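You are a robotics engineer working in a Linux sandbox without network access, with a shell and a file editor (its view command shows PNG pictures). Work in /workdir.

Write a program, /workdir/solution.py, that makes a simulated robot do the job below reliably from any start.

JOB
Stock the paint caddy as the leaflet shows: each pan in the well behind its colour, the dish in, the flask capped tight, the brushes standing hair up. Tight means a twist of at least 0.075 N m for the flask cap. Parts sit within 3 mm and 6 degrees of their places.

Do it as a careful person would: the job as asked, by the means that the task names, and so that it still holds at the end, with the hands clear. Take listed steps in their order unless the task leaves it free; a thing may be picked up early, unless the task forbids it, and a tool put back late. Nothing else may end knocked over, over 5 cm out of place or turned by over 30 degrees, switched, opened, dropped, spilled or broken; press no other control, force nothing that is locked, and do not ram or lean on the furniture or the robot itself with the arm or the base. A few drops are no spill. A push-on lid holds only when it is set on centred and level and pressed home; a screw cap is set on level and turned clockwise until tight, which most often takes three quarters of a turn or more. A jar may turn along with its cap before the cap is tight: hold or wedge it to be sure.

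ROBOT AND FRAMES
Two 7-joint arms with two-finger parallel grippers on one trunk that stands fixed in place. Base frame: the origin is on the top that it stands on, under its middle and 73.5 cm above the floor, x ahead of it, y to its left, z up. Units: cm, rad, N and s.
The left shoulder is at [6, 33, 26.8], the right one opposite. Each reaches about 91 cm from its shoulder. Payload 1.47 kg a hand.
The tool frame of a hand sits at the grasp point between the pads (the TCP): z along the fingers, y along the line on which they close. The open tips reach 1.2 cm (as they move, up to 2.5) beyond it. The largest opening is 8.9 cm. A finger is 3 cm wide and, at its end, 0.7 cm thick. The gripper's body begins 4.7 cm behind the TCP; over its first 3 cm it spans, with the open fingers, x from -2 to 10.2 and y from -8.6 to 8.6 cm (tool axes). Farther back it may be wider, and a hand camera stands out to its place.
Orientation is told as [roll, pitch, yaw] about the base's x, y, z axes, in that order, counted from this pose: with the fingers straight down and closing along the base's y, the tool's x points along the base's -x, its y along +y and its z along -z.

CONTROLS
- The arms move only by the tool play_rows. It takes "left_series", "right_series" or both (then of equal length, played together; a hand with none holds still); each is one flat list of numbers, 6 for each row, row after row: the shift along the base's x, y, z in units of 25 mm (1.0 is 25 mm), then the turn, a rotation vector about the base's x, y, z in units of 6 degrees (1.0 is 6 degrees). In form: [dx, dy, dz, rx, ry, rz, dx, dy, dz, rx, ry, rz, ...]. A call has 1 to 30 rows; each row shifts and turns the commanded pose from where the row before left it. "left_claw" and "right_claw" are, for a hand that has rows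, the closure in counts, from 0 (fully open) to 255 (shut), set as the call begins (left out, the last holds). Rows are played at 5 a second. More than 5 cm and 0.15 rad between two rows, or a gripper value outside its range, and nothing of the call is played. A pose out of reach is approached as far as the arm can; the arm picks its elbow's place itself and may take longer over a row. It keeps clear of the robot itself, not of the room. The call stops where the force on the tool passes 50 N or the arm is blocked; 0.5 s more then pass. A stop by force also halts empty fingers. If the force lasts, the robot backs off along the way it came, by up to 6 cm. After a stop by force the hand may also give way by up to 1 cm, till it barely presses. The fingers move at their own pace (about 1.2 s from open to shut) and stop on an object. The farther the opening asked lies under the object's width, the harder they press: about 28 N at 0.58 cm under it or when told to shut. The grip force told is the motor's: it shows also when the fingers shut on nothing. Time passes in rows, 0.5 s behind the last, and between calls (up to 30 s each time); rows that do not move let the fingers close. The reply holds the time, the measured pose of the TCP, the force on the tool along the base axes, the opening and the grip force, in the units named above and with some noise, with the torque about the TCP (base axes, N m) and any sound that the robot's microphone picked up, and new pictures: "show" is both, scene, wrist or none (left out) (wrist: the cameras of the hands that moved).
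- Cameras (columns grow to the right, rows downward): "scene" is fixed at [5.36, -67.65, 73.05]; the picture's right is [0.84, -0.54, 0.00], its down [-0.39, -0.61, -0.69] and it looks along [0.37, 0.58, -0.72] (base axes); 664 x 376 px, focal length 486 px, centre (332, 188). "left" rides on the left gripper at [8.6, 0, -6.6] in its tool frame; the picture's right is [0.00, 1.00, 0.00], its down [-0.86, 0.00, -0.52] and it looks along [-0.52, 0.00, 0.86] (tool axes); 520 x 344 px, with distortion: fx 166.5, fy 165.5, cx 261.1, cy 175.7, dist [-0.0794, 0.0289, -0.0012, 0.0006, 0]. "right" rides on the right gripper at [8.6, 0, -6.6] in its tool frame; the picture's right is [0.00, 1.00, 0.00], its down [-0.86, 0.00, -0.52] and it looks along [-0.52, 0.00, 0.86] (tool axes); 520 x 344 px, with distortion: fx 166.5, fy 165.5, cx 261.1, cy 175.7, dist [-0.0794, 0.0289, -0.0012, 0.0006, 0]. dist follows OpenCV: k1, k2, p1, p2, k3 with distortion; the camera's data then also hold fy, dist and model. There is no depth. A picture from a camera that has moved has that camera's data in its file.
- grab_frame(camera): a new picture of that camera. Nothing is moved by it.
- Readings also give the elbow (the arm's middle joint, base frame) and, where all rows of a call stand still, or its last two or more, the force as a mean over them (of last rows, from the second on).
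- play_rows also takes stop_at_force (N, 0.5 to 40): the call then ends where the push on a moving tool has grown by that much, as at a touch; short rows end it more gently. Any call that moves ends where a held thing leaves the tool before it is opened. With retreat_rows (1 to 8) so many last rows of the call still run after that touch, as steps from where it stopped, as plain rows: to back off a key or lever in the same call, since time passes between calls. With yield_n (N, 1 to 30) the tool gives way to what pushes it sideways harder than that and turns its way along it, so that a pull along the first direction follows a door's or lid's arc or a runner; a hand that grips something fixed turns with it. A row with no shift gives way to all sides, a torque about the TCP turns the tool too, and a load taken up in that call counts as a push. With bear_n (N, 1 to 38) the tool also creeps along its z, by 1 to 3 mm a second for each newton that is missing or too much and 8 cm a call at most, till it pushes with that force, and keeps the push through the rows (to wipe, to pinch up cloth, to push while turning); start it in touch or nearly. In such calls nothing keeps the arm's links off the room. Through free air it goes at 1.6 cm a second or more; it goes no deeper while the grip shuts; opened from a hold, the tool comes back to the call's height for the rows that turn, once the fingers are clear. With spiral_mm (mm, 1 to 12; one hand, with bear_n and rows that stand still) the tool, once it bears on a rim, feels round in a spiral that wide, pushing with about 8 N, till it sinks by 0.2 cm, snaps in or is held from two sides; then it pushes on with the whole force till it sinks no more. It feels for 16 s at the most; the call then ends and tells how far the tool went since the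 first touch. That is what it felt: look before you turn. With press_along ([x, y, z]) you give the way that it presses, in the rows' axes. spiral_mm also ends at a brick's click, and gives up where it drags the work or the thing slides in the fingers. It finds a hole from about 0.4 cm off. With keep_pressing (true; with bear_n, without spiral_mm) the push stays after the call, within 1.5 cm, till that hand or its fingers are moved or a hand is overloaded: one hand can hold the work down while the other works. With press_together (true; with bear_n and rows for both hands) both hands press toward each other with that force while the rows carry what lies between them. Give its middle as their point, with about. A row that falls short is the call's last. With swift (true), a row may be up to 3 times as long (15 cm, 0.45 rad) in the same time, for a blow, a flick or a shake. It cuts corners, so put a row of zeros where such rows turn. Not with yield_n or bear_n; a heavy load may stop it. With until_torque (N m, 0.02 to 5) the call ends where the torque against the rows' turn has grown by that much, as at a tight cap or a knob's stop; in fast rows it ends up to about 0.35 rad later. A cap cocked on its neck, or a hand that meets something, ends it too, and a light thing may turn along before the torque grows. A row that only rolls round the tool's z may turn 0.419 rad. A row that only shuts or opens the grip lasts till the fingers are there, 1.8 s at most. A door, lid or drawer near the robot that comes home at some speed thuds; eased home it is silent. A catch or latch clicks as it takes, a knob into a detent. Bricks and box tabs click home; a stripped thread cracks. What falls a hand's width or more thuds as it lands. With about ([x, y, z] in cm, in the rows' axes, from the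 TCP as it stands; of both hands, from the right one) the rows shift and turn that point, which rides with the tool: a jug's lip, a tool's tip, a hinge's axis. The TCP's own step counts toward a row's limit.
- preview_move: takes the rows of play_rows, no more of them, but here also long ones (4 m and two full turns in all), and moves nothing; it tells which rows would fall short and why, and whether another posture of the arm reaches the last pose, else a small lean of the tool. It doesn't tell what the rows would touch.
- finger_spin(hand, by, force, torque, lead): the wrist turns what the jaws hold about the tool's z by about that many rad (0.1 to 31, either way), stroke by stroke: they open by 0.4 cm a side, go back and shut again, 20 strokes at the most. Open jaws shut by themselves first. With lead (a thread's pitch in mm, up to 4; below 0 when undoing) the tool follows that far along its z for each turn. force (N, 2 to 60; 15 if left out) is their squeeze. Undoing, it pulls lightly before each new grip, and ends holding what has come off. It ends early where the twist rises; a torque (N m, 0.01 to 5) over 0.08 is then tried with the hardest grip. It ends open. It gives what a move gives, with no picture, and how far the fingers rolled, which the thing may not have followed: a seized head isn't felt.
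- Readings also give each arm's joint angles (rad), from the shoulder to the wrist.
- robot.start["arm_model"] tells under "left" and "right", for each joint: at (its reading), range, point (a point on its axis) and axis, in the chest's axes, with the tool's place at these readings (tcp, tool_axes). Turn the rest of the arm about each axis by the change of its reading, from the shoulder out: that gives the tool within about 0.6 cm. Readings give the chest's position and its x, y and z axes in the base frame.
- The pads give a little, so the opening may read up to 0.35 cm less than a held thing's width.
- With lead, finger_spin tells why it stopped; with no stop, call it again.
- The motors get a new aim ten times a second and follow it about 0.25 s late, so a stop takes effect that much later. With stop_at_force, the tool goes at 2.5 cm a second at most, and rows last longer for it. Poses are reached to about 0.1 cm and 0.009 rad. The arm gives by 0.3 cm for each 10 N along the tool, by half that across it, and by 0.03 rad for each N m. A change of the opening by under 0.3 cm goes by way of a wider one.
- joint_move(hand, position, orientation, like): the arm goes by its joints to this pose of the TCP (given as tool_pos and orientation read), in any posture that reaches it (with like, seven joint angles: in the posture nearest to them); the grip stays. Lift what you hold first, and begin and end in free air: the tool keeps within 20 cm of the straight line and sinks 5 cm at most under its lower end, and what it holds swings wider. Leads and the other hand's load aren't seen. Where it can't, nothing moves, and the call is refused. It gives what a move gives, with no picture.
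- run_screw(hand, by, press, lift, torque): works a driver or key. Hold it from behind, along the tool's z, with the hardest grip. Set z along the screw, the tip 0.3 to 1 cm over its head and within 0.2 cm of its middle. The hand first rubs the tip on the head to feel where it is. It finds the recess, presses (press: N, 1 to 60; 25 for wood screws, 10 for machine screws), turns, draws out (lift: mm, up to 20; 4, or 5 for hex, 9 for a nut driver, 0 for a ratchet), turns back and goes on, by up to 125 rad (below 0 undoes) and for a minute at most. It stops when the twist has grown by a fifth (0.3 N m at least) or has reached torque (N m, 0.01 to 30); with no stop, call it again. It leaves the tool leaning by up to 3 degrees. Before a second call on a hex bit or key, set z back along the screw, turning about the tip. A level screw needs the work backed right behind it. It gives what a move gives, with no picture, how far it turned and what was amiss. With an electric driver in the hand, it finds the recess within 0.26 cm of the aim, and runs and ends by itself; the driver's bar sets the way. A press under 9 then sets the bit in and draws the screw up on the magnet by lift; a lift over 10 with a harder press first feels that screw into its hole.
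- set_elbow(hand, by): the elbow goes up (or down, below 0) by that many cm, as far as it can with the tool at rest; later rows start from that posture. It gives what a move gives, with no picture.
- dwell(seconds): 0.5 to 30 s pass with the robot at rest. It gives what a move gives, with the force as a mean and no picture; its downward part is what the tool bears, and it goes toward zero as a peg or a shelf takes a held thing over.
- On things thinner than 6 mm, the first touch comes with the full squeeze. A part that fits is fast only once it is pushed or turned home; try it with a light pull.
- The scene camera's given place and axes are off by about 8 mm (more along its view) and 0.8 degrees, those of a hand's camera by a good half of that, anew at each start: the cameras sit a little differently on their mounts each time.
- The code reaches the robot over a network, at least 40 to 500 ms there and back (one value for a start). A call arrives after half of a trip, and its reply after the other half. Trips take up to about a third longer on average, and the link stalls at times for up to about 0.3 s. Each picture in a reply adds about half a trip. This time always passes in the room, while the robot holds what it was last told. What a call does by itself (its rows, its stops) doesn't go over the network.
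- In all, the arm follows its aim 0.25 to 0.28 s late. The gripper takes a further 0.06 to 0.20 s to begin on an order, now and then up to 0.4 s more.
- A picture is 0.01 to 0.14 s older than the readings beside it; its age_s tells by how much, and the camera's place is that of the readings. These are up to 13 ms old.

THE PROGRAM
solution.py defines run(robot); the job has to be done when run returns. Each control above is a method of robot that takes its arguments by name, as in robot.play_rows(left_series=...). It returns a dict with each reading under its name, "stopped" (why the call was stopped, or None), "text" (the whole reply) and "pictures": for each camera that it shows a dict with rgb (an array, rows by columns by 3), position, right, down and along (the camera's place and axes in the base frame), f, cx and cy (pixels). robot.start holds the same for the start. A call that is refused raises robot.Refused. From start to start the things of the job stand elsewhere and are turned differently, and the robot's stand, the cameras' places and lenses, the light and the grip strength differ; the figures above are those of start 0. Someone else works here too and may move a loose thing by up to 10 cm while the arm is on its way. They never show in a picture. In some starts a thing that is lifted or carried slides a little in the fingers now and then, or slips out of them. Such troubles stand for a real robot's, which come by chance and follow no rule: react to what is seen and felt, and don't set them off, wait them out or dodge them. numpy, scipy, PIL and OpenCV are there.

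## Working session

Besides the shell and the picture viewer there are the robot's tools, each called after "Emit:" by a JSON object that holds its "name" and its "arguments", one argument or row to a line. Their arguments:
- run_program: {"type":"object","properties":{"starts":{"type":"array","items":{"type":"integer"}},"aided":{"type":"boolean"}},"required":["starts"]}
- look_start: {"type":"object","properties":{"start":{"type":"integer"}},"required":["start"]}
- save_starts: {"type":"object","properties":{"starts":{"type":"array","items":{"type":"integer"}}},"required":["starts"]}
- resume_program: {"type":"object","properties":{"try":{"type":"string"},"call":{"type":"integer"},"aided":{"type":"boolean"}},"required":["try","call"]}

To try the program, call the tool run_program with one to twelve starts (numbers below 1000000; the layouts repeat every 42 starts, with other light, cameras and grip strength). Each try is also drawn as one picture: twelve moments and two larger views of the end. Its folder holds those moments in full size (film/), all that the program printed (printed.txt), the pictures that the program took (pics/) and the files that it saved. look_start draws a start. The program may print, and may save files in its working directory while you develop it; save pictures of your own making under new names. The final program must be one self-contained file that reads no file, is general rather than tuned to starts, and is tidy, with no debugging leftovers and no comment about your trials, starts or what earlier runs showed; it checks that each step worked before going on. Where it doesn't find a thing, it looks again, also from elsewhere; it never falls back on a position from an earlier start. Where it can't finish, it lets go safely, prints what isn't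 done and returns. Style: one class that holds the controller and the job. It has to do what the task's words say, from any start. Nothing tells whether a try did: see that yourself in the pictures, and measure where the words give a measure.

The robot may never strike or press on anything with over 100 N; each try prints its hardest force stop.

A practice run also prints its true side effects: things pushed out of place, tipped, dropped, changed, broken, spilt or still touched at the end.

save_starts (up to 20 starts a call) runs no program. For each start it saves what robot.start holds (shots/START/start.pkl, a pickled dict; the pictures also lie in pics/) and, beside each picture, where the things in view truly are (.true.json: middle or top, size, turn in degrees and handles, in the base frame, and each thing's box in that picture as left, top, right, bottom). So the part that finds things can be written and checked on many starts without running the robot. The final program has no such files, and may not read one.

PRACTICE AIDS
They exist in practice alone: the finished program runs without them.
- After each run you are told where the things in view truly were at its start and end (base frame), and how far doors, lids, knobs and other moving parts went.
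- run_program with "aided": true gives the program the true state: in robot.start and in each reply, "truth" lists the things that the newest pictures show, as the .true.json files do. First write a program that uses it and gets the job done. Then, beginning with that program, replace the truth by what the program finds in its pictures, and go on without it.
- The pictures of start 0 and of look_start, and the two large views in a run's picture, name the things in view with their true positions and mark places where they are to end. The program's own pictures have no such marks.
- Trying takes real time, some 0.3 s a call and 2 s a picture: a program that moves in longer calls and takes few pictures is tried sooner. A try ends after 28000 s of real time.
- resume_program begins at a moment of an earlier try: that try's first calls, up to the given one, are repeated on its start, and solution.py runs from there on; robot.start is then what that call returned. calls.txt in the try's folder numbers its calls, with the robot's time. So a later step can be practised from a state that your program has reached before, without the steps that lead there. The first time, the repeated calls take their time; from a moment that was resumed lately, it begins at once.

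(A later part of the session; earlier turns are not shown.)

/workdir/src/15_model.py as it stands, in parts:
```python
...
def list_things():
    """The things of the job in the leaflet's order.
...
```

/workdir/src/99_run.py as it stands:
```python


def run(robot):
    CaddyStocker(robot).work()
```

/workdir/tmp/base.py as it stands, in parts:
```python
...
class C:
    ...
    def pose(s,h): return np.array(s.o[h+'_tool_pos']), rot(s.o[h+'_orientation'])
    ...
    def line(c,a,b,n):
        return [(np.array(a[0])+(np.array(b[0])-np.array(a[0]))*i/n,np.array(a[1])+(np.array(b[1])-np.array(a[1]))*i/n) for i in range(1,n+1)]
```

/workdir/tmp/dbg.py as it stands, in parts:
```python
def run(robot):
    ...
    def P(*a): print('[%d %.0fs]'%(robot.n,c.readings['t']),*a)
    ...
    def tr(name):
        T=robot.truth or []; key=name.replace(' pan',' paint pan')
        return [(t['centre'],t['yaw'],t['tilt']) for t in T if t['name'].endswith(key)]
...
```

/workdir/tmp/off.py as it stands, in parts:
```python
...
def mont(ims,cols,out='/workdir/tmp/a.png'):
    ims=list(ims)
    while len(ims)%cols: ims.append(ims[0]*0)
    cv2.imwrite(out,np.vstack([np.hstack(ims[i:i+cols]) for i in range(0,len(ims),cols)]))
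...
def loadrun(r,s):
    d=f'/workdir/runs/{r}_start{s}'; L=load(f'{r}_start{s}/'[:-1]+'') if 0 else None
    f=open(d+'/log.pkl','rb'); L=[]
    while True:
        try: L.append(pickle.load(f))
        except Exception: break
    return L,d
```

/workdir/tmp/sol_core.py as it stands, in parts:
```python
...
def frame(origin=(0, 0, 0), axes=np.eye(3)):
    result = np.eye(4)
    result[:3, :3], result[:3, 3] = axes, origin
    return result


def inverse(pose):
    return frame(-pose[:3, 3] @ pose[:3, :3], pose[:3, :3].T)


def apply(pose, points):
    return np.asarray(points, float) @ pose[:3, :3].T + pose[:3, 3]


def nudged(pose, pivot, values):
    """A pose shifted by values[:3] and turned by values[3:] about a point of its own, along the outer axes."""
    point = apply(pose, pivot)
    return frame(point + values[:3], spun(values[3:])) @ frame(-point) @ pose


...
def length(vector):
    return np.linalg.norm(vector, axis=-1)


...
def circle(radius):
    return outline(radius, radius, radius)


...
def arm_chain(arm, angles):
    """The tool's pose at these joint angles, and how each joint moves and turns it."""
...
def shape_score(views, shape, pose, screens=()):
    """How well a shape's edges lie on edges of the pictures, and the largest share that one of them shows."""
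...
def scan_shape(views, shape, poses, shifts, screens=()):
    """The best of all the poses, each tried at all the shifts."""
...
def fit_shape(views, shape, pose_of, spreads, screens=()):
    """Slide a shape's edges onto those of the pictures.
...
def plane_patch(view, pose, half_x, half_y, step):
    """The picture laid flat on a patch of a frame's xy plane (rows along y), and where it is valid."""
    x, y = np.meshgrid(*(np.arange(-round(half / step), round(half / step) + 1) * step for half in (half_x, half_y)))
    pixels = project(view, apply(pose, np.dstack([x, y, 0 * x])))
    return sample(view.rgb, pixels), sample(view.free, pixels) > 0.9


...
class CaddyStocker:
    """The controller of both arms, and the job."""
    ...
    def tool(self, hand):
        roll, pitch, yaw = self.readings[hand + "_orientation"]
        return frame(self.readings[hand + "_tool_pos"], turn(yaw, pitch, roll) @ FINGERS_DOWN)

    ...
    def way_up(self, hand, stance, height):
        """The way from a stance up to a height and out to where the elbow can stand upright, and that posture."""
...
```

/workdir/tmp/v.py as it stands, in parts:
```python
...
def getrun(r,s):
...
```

View /workdir/tmp/a.png

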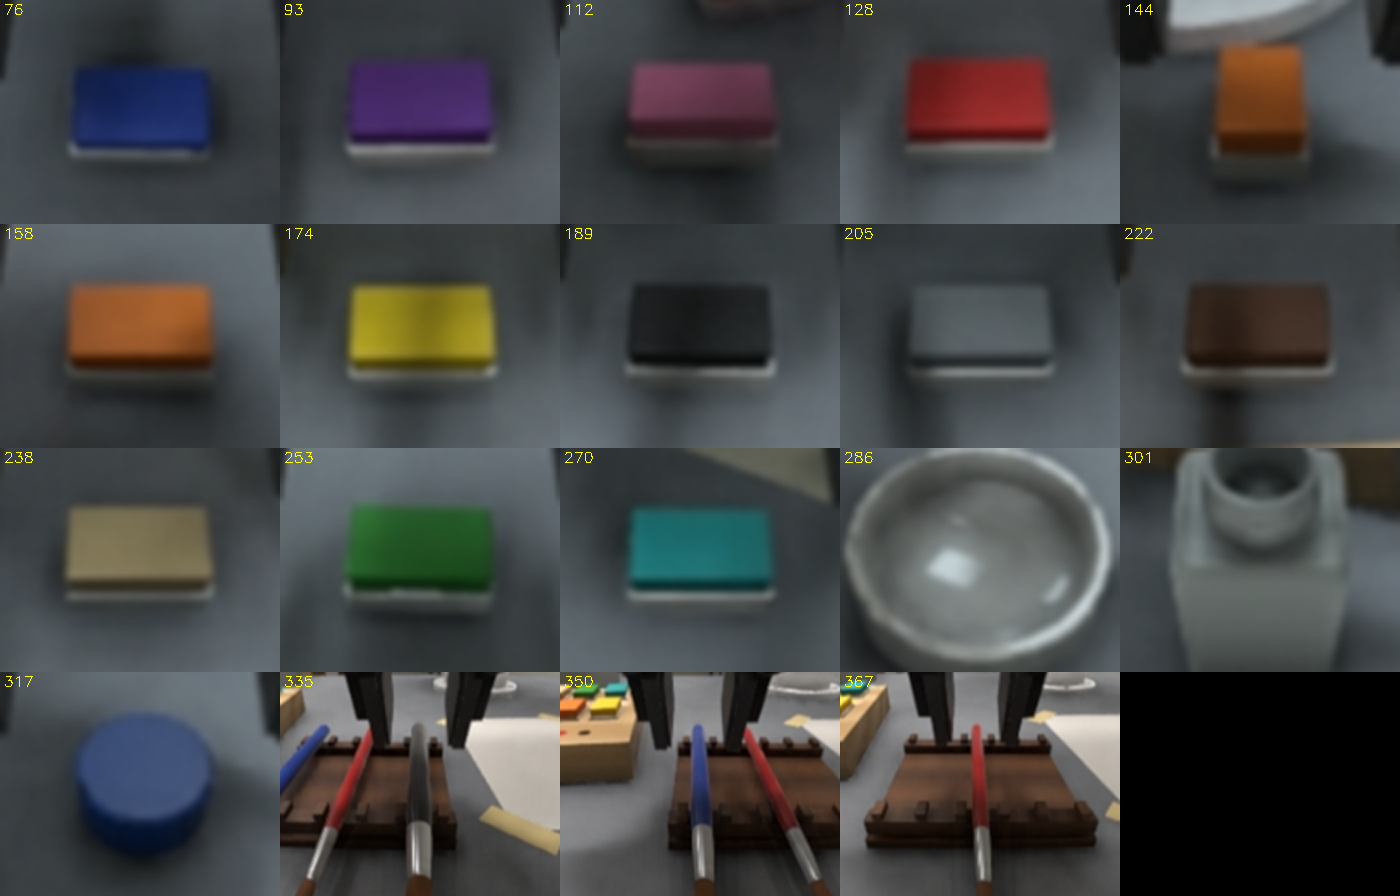

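```bash
cd /workdir/tmp && cat > q7.py <<'EOF'
from v import *
import re
for s,n,hand,tgt,H in ((0,155,'right',[26.24,-11.93,7.88,0.45,-1.36],13),(19,371,'left',[29.45,9.15,11.09,1.07,-4.45],22),(5,692,'left',[28.83,-33.69,11.08,1.07,-4.14],19),(12,43,'left',[14.93,-18.23,14,0,3.4],19)):
    L,d=loadrun('015',s)
    class R: start=L[0][2]
    c=CaddyStocker(R); arm=c.arms[hand]
    o=[L[i][2] for i in range(n+1) if hand+'_joint angles' in L[i][2]][-1]; q0=np.array(o[hand+'_joint angles'])
    way,q1=c.way_up(hand,np.array(tgt),H); print(s,q0,q1,way[-1])
    print('   ',[arm_chain(arm,q0+t*(q1-q0))[0][:3,3].round(1).tolist() for t in np.linspace(0,1,7)])
    for i in range(n+1,n+6):
        if L[i][0]=='joint_move': print('    next',L[i][1]['position'],np.round(L[i][1]['like'],2),np.round(L[i][1]['orientation'],2),L[i][2][hand+'_joint angles']); break
# how well does joint_move follow like
D=[]
for s in (0,5,7,12,19,23):
    L,d=loadrun('015',s)
    for n,k,o in L:
        if n=='joint_move' and not o['stopped']:
            e=np.array(o[k['hand']+'_joint angles'])-k['like']
            if abs(e).max()>.3: print(s,np.round(k['like'],2),o[k['hand']+'_joint angles'])
            D.append(abs(e).max())
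print(len(D),np.percentile(D,[50,90,99,100]))
EOF
python3 q7.py | cut -c1-260
```

```text
0 [ 1.524 -0.353 -0.398  2.655 -0.37   1.244  2.824] [ 0.469 -0.629  0.     2.953  0.626  0.8   -1.753] [ 26.757 -14.348  13.      0.45    4.923]
    [[20.8, -14.1, 12.9], [19.6, -14.1, 12.3], [19.2, -13.7, 12.1], [19.7, -13.0, 12.2], [21.3, -12.7, 12.4], [23.8, -13.0, 12.7], [26.8, -14.4, 13.0]]
    next [25.65277080195476, -9.088753772511339, 13.0] [ 1.08 -0.12  0.    2.47 -0.31  1.17  2.62] [0.   0.45 1.78] [1.107, -0.122, -0.028, 2.468, -0.314, 1.169, 2.62]
19 [ 0.349  0.232 -0.026  1.759  0.117  1.639  0.206] [ 0.489 -0.913  0.     3.078  1.473  0.7   -1.918] [29.45   9.15  22.     1.07   1.833]
    [[44.4, 17.1, 22.0], [40.5, 11.8, 23.4], [37.0, 7.9, 25.0], [34.1, 5.5, 26.2], [32.0, 5.0, 26.4], [30.5, 6.3, 25.1], [29.4, 9.2, 22.0]]
    next [29.963705792710087, 9.214203522398883, 19.0] [ 0.24 -0.54  0.    2.92  1.37  1.05 -2.27] [0.   1.07 1.57] [0.255, -0.543, -0.005, 2.923, 1.367, 1.044, -2.262]
5 [0.661 0.55  0.059 1.401 0.304 1.567 0.698] [ 1.224  0.499  0.     1.726 -2.187  0.241  2.311] [ 28.83  -33.69   19.      1.07    2.143]
    [[41.1, -7.3, 19.1], [47.1, -5.9, 16.5], [52.4, -8.6, 18.0], [53.7, -15.5, 21.2], [49.5, -24.2, 23.4], [40.2, -31.3, 22.8], [28.8, -33.7, 19.0]]
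    next [29.731677336761376, -33.39486857038695, 19.0] [ 1.23  0.5   0.    1.74  2.09  0.29 -2.25] [0.   1.07 1.62] [1.243, 0.496, -0.016, 1.742, 2.072, 0.297, -2.229]
12 [ 0.023 -0.618 -0.017  2.471 -0.01   1.29  -1.531] [ 1.398  0.199  0.     1.908 -0.     1.034  1.656] [ 14.93 -18.23  19.     0.     3.4 ]
    [[35.9, 32.9, 26.9], [38.6, 25.2, 26.9], [39.3, 16.2, 26.4], [37.4, 6.5, 25.4], [32.7, -3.1, 23.8], [25.1, -11.6, 21.6], [14.9, -18.2, 19.0]]
    next [20.7671974477378, -16.856137391404197, 19.0] [ 1.28  0.2   0.    1.91 -0.    1.03  0.16] [0.   0.   2.02] [1.215, 0.202, 0.073, 1.902, -0.014, 1.04, 0.169]
0 [-0.27 -0.    0.    2.27 -0.45  1.03  2.09] [0.211, -0.007, -0.483, 2.269, -0.454, 1.03, 2.086]
5 [-0.27 -0.    0.    2.27 -0.45  1.03  2.09] [0.227, -0.005, -0.497, 2.267, -0.452, 1.03, 2.082]
5 [-0.27 -0.    0.    2.27 -0.45  1.03  2.09] [0.218, -0.002, -0.483, 2.265, -0.457, 1.033, 2.093]
5 [-0.27 -0.    0.    2.27 -0.45  1.03  2.09] [0.216, -0.002, -0.482, 2.265, -0.452, 1.035, 2.087]
5 [-0.27 -0.    0.    2.27 -0.45  1.03  2.09] [0.22, -0.002, -0.489, 2.265, -0.452, 1.033, 2.089]
5 [-0.27 -0.    0.    2.27 -0.45  1.03  2.09] [0.218, 0.0, -0.483, 2.262, -0.454, 1.037, 2.093]
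5 [-0.27 -0.    0.    2.27 -0.45  1.03  2.09] [0.215, 0.0, -0.482, 2.264, -0.456, 1.037, 2.093]
5 [-0.27 -0.    0.    2.27 -0.45  1.03  2.09] [0.22, 0.0, -0.487, 2.264, -0.449, 1.035, 2.087]
7 [-0.27 -0.    0.    2.27 -0.45  1.03  2.09] [0.213, -0.007, -0.483, 2.269, -0.454, 1.031, 2.084]
7 [-0.27 -0.    0.    2.27 -0.45  1.03  2.09] [0.211, -0.003, -0.483, 2.267, -0.454, 1.03, 2.086]
12 [-0.27 -0.    0.    2.27 -0.46  1.03  2.09] [0.215, -0.002, -0.483, 2.267, -0.456, 1.035, 2.089]
19 [-0.27 -0.    0.    2.27 -0.45  1.03  2.09] [0.215, -0.005, -0.483, 2.271, -0.461, 1.025, 2.093]
19 [ 1.1   0.    0.    2.34 -0.    0.8  -0.5 ] [0.754, 0.005, 0.346, 2.34, 0.002, 0.796, -0.501]
23 [-0.27 -0.    0.    2.27 -0.46  1.03  2.09] [0.222, -0.003, -0.492, 2.264, -0.45, 1.033, 2.086]
23 [-0.27 -0.    0.    2.27 -0.46  1.03  2.09] [0.215, -0.003, -0.487, 2.267, -0.452, 1.031, 2.084]
466 [0.026 0.176 0.487 0.497]
```

```bash
cd /workdir/tmp && cat > q8.py <<'EOF'
from v import *
TH={t.name:t for t in list_things()}
def tr(v,name):
    T=[t for t in v.truth or [] if t['name'].endswith(name.replace(' pan',' paint pan'))]
    return T[0] if T else None
for s in (0,5,7,12,19,23):
    L,E,V,m=getrun('015',s); out=[]
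    for e in E:
        if e[1]!='hold': continue
        v=[v for v in V if v.n==e[0]][0]; th=TH[e[2]]; t=tr(v,e[2]); h0=e[3]
        if t is None or th.kind=='brush': continue
        d=apply(inverse(v.tool),t['centre'])-apply(h0,th.middle)
        sh=np.array([x*v.tool[:3,0]+z*v.tool[:3,2] for x in np.arange(-.8,.81,.08) for z in np.arange(-.8,1.21,.08)])
        p=scan_shape([v],th.shape,[v.tool@nudged(h0,th.middle,np.array([0,0,0,0,a,0])) for a in (0,)],sh)
        h1=inverse(v.tool)@p
        p=fit_shape([v],th.shape,lambda x:v.tool@nudged(h1,th.middle,np.array([x[0],0,x[1],0,x[2],0])),(.3,.3,.02))
        d2=apply(inverse(v.tool)@p,th.middle)-apply(h0,th.middle)
        out.append((d[[0,2]],d2[[0,2]]))
        if length(d)>.22 or length(d2)>.25: print(s,e[0],e[2],'true',d,t['tilt'],'fit',d2[[0,2]],'sc0 %.2f sc %.2f'%(shape_score([v],th.shape,v.tool@h0)[0],shape_score([v],th.shape,p)[0]))
    a=np.array(out); print('  ',s,'true mean',a[:,0].mean(0),a[:,0].std(0),'fit-true',(a[:,1]-a[:,0]).mean(0),(a[:,1]-a[:,0]).std(0),'fit',a[:,1].mean(0),a[:,1].std(0))
EOF
python3 q8.py | cut -c1-200
```

```text
0 175 yellow pan true [-0.062 -0.029 -0.024] 0 fit [-0.193  0.196] sc0 0.50 sc 0.53
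0 208 grey pan true [-0.007 -0.04   0.115] 6 fit [-0.253  0.48 ] sc0 0.43 sc 0.48
0 285 teal pan true [-0.097  0.007  0.014] 0 fit [-0.23   0.174] sc0 0.45 sc 0.53
   0 true mean [-0.052 -0.002] [0.048 0.048] fit-true [-0.066  0.123] [0.088 0.116] fit [-0.117  0.121] [0.084 0.137]
5 97 blue pan true [-0.173 -0.059 -0.024] 0 fit [-0.328  0.228] sc0 0.36 sc 0.47
5 114 purple pan true [-0.062 -0.031 -0.012] 1 fit [-0.254  0.213] sc0 0.37 sc 0.45
5 151 red pan true [-0.051 -0.001 -0.04 ] 0 fit [-0.337  0.308] sc0 0.40 sc 0.45
5 169 orange pan true [0.012 0.027 0.302] 0 fit [0.127 0.048] sc0 0.26 sc 0.40
5 207 black pan true [-0.27  -0.034  0.065] 0 fit [-0.628  0.589] sc0 0.35 sc 0.48
5 212 black pan true [-0.221 -0.048 -0.003] 0 fit [-0.447  0.418] sc0 0.37 sc 0.47
5 217 black pan true [-0.211 -0.048 -0.003] 0 fit [-0.404  0.389] sc0 0.37 sc 0.48
5 222 black pan true [-0.212 -0.077  0.002] 0 fit [-0.428  0.412] sc0 0.37 sc 0.47
5 227 black pan true [-0.183  0.006  0.07 ] 0 fit [-0.564  0.505] sc0 0.36 sc 0.48
5 443 grey pan true [-0.036 -0.067  0.019] 0 fit [-0.206  0.226] sc0 0.37 sc 0.37
5 475 brown pan true [-0.123 -0.08  -0.01 ] 0 fit [-0.301  0.202] sc0 0.35 sc 0.49
5 503 brown pan true [ 0.113 -0.02  -0.043] 0 fit [-0.119  0.241] sc0 0.38 sc 0.46
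5 531 brown pan true [ 0.066 -0.073 -0.003] 0 fit [-0.2    0.293] sc0 0.43 sc 0.47
5 559 brown pan true [-0.015 -0.035  0.294] 0 fit [-0.105  0.397] sc0 0.14 sc 0.49
5 573 brown pan true [-0.196 -0.063  0.296] 0 fit [-0.146  0.187] sc0 0.49 sc 0.51
5 609 green pan true [-0.041  0.064 -0.041] 0 fit [-0.184  0.223] sc0 0.44 sc 0.45
5 627 teal pan true [-0.053  0.073  0.001] 1 fit [-0.265  0.13 ] sc0 0.23 sc 0.39
5 645 dish true [ 0.011 -0.066 -0.08 ] 0 fit [-0.428  0.513] sc0 0.35 sc 0.38
   5 true mean [-0.061  0.038] [0.104 0.099] fit-true [-0.151  0.189] [0.132 0.199] fit [-0.212  0.227] [0.182 0.165]
7 105 blue pan true [ 0.655 -0.106  0.422] 0 fit [0.115 0.934] sc0 0.26 sc 0.47
7 119 blue pan true [-0.1   -0.011  0.14 ] 1 fit [-0.377  0.529] sc0 0.43 sc 0.45
7 134 purple pan true [-0.098 -0.058 -0.022] 0 fit [ 0.245 -0.528] sc0 0.30 sc 0.41
7 149 pink pan true [-0.064  0.002 -0.033] 0 fit [-0.25   0.215] sc0 0.33 sc 0.37
7 164 red pan true [-0.086  0.016  0.006] 0 fit [-0.429  0.409] sc0 0.38 sc 0.44
7 181 orange pan true [-0.149 -0.022  0.128] 4 fit [-0.452  0.679] sc0 0.42 sc 0.41
7 197 yellow pan true [-0.015 -0.05  -0.007] 0 fit [-0.237  0.25 ] sc0 0.42 sc 0.44
7 212 black pan true [ 0.019 -0.072  0.159] 1 fit [-0.209  0.515] sc0 0.28 sc 0.48
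7 258 beige pan true [-0.053 -0.024 -0.01 ] 0 fit [-0.234  0.207] sc0 0.34 sc 0.38
7 273 green pan true [-0.008  0.025  0.013] 0 fit [-0.236  0.226] sc0 0.45 sc 0.48
7 290 teal pan true [ 0.013  0.031 -0.061] 0 fit [-0.217  0.248] sc0 0.42 sc 0.46
   7 true mean [-0.01   0.037] [0.186 0.126] fit-true [-0.164  0.194] [0.199 0.264] fit [-0.174  0.23 ] [0.191 0.351]
12 83 blue pan true [ 0.053  0.003 -0.046] 0 fit [-0.21  0.23] sc0 0.47 sc 0.48
12 101 purple pan true [-0.015 -0.001 -0.061] 0 fit [-0.283  0.228] sc0 0.44 sc 0.49
12 137 red pan true [-0.144  0.061 -0.036] 0 fit [-0.373  0.282] sc0 0.36 sc 0.47
12 171 yellow pan true [-0.057  0.041 -0.026] 0 fit [-0.233  0.127] sc0 0.34 sc 0.49
12 191 black pan true [-0.147  0.046  0.086] 0 fit [-0.421  0.367] sc0 0.47 sc 0.48
12 259 green pan true [-0.026  0.033  0.02 ] 0 fit [-0.4    0.323] sc0 0.39 sc 0.45
12 277 teal pan true [-0.016  0.08   0.035] 0 fit [-0.251  0.32 ] sc0 0.42 sc 0.48
   12 true mean [-0.03  -0.017] [0.073 0.049] fit-true [-0.144  0.157] [0.133 0.144] fit [-0.174  0.14 ] [0.166 0.164]
19 84 blue pan true [ 0.113 -0.001  0.012] 0 fit [-0.2    0.313] sc0 0.46 sc 0.52
19 99 purple pan true [ 0.062 -0.011  0.038] 0 fit [-0.227  0.343] sc0 0.39 sc 0.45
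19 150 orange pan true [-0.089  0.004  0.04 ] 0 fit [-0.243  0.234] sc0 0.48 sc 0.51
19 164 orange pan true [-0.051 -0.087  0.155] 0 fit [-0.338  0.498] sc0 0.41 sc 0.46
19 211 grey pan true [-0.154 -0.036  0.033] 0 fit [ 0.107 -0.255] sc0 0.32 sc 0.42
19 276 teal pan true [-0.05  -0.04   0.026] 0 fit [-0.21   0.273] sc0 0.47 sc 0.47
   19 true mean [-0.003  0.012] [0.076 0.058] fit-true [-0.098  0.123] [0.139 0.159] fit [-0.101  0.135] [0.127 0.181]
23 83 blue pan true [-0.063  0.002 -0.009] 0 fit [-0.269  0.328] sc0 0.42 sc 0.44
23 99 purple pan true [ 0.127 -0.02   0.015] 0 fit [-0.119  0.257] sc0 0.38 sc 0.39
23 179 black pan true [0.046 0.006 0.035] 0 fit [-0.236  0.339] sc0 0.40 sc 0.40
23 238 grey pan true [0.042 0.063 0.031] 0 fit [ 0.293 -0.423] sc0 0.34 sc 0.33
23 254 brown pan true [ 0.082 -0.044 -0.004] 0 fit [-0.173  0.297] sc0 0.38 sc 0.40
23 285 green pan true [-0.182  0.031 -0.009] 0 fit [-0.451  0.277] sc0 0.19 sc 0.44
23 302 teal pan true [-0.084  0.043 -0.029] 0 fit [-0.189  0.203] sc0 0.34 sc 0.36
23 318 dish true [ 0.088 -0.065 -0.018] 0 fit [-0.249  0.403] sc0 0.36 sc 0.40
   23 true mean [ 0.029 -0.003] [0.085 0.029] fit-true [-0.113  0.147] [0.154 0.208] fit [-0.085  0.144] [0.183 0.199]
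```

```bash
cd /workdir/tmp && cat > q9.py <<'EOF'
from v import *
TH={t.name:t for t in list_things()}
ims=[]
for s in (19,):
    L,E,V,m=getrun('015',s)
    for kind in ('again','hold'):
      for e in E:
        if e[1]==kind and 'brush' in e[2]:
            v=[v for v in V if v.n==e[0]][0]; th=TH[e[2]]; P=e[4] if kind=='again' else v.tool@e[4]
            if kind=='again' and 'red' in e[2]:
                t=[t for t in v.truth if 'red brush' in t['name']][0]; print(t, apply(P,th.middle))
            # rectified plane through axis, facing the camera
            z=P[:3,2]; d=v.pose[:3,3]-P[:3,3]; y=np.cross(d,z); y/=length(y)
            img,_=plane_patch(v,frame(apply(P,(0,0,8)),np.c_[z,y,np.cross(z,y)]),9.5,1.2,.0135)
            img=np.clip(img*1.4,0,255).astype(np.uint8)[:,:,::-1].copy(); h,w=img.shape[:2]
            for zz in range(0,17): cv2.line(img,(int(w/2+(zz-8)/.0135),0),(int(w/2+(zz-8)/.0135),12),(0,255,255))
            for c in th.shape.corners:
                if abs(c[0])<.15*abs(c[1]): cv2.circle(img,(int(w/2+(c[2]-8)/.0135),int(h/2+c[1]/.0135)),2,(0,255,0),-1)
            ims.append(img)
mont(ims,1)
EOF
python3 q9.py
```

```text
{'name': 'thin red brush', 'centre': [35.6, 17.9, 1.8], 'size': [0.7, 0.7, 16.0], 'yaw': -95.0, 'tilt': 90, 'foot_top_z': [1.3, 2.2]} [35.509 17.959  1.793]
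```

View /workdir/tmp/a.png

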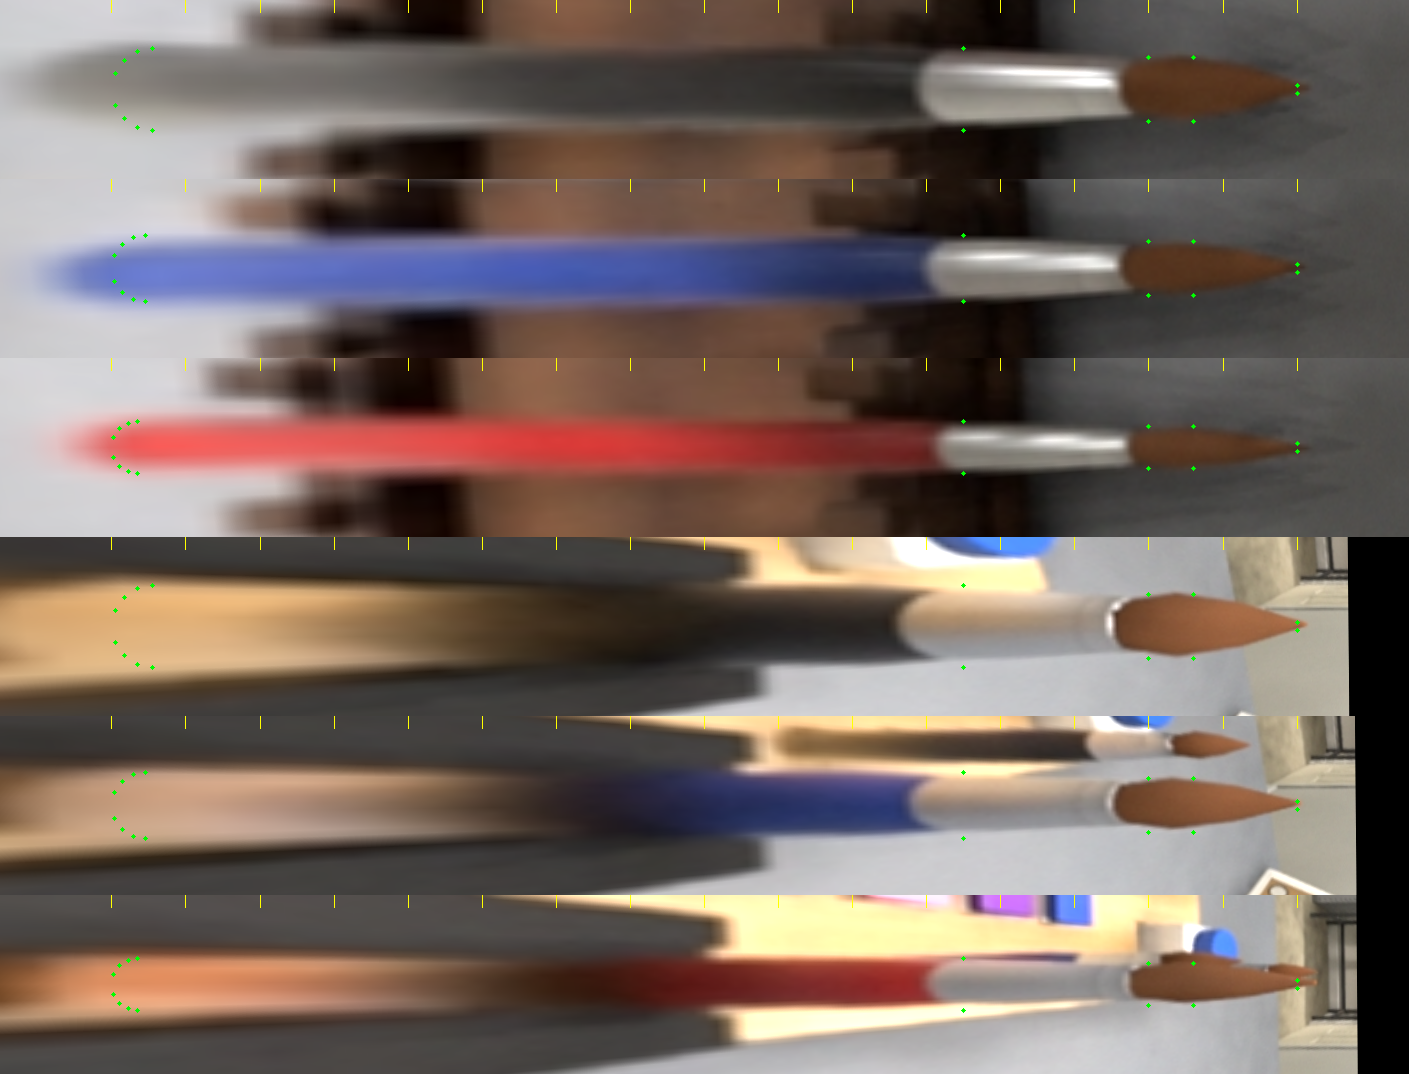

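```bash
cd /workdir && ls -la . src tmp | head -120 && cat build.sh && wc -l src/*
```

```text
.:
total 104
drwxr-xr-x  8 agent agent  4096 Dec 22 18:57 .
drwxr-xr-x 22 root  root   4096 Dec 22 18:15 ..
-rwxr-xr-x  1 agent agent   284 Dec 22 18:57 build.sh
drwxr-xr-x  2 agent agent  4096 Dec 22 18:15 pics
drwxr-xr-x 24 agent agent  4096 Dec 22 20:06 runs
drwxr-xr-x 44 agent agent  4096 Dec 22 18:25 shots
-rw-r--r--  1 agent agent 65986 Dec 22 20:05 solution.py
drwxr-xr-x  2 agent agent  4096 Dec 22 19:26 src
drwxr-xr-x  3 agent agent  4096 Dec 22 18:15 start0
drwxr-xr-x  3 agent agent  4096 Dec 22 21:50 tmp

src:
total 96
drwxr-xr-x 2 agent agent 4096 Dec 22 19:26 .
drwxr-xr-x 8 agent agent 4096 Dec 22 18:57 ..
-rw-r--r-- 1 agent agent  569 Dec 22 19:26 00_head.py
-rw-r--r-- 1 agent agent 6754 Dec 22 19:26 10_geom.py
-rw-r--r-- 1 agent agent 3934 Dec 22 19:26 12_robot.py
-rw-r--r-- 1 agent agent 4437 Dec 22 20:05 15_model.py
-rw-r--r-- 1 agent agent 7796 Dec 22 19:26 20_vision.py
-rw-r--r-- 1 agent agent 5611 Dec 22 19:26 25_caddy.py
-rw-r--r-- 1 agent agent 7057 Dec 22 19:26 30_search.py
-rw-r--r-- 1 agent agent 8343 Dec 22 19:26 40_ctrl.py
-rw-r--r-- 1 agent agent 5782 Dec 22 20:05 50_see.py
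-rw-r--r-- 1 agent agent 4952 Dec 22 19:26 60_plan.py
-rw-r--r-- 1 agent agent 6404 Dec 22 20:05 70_handle.py
-rw-r--r-- 1 agent agent   49 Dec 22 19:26 99_run.py

tmp:
total 5288
drwxr-xr-x 3 agent agent    4096 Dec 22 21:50 .
drwxr-xr-x 8 agent agent    4096 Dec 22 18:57 ..
-rw-r--r-- 1 agent agent     293 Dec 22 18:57 M0.pkl
-rw-r--r-- 1 agent agent  971122 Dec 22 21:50 a.png
-rw-r--r-- 1 agent agent 1125427 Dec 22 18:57 b.png
-rw-r--r-- 1 agent agent    3141 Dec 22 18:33 ba.py
-rw-r--r-- 1 agent agent    2344 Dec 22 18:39 base.py
-rw-r--r-- 1 agent agent     676 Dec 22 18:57 d1.py
-rw-r--r-- 1 agent agent    1597 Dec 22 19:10 d2.py
-rw-r--r-- 1 agent agent    1841 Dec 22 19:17 d3.py
-rw-r--r-- 1 agent agent    3322 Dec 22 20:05 dbg.py
-rw-r--r-- 1 agent agent     360 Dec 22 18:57 f1.py
-rw-r--r-- 1 agent agent     978 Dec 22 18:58 f2.py
-rw-r--r-- 1 agent agent     634 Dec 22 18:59 f3.py
-rw-r--r-- 1 agent agent     846 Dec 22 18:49 fing.py
-rw-r--r-- 1 agent agent    1090 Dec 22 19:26 k1.py
-rw-r--r-- 1 agent agent    1178 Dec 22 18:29 lib0.py
-rw-r--r-- 1 agent agent 3073293 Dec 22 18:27 m.png
-rw-r--r-- 1 agent agent     200 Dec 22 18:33 m_left.npy
-rw-r--r-- 1 agent agent     200 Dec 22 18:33 m_right.npy
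-rw-r--r-- 1 agent agent     492 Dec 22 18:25 mont.py
-rw-r--r-- 1 agent agent     347 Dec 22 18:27 mont2.py
-rw-r--r-- 1 agent agent    2758 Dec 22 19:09 off.py
-rw-r--r-- 1 agent agent     531 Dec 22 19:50 q1.py
-rw-r--r-- 1 agent agent     428 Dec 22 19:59 q2.py
-rw-r--r-- 1 agent agent     639 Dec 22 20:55 q3.py
-rw-r--r-- 1 agent agent     692 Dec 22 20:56 q4.py
-rw-r--r-- 1 agent agent    1113 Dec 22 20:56 q5.py
-rw-r--r-- 1 agent agent     781 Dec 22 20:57 q6.py
-rw-r--r-- 1 agent agent    1217 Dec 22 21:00 q7.py
-rw-r--r-- 1 agent agent    1330 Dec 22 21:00 q8.py
-rw-r--r-- 1 agent agent    1088 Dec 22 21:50 q9.py
-rw-r--r-- 1 agent agent     550 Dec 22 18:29 r.py
-rw-r--r-- 1 agent agent    2292 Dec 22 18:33 r2.py
-rw-r--r-- 1 agent agent    1025 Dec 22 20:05 rec.py
-rw-r--r-- 1 agent agent     673 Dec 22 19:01 s3.py
-rw-r--r-- 1 agent agent   61639 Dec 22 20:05 sol_core.py
drwxr-xr-x 2 agent agent    4096 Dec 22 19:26 src_v1
-rw-r--r-- 1 agent agent     490 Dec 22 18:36 st2.py
-rw-r--r-- 1 agent agent     827 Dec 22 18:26 stats.py
-rw-r--r-- 1 agent agent    3417 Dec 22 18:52 t1.py
-rw-r--r-- 1 agent agent    2015 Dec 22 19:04 t2.py
-rw-r--r-- 1 agent agent     624 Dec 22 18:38 tri.py
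-rw-r--r-- 1 agent agent    1498 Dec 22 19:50 v.py
-rw-r--r-- 1 agent agent     668 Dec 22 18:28 view.py
-rw-r--r-- 1 agent agent     760 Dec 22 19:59 x_cap.py
#!/bin/bash
# build.sh [tail files...]  -> solution.py
cd /workdir
cat src/[0-8]*.py > tmp/sol_core.py
if [ $# -eq 0 ]; then cat tmp/sol_core.py src/99_run.py > solution.py; else cat tmp/sol_core.py "$@" > solution.py; fi
python3 -c "import ast;ast.parse(open('solution.py').read())"
   14 src/00_head.py
  170 src/10_geom.py
   74 src/12_robot.py
   68 src/15_model.py
  142 src/20_vision.py
  102 src/25_caddy.py
  121 src/30_search.py
  152 src/40_ctrl.py
  114 src/50_see.py
   82 src/60_plan.py
  133 src/70_handle.py
    4 src/99_run.py
 1176 total
```

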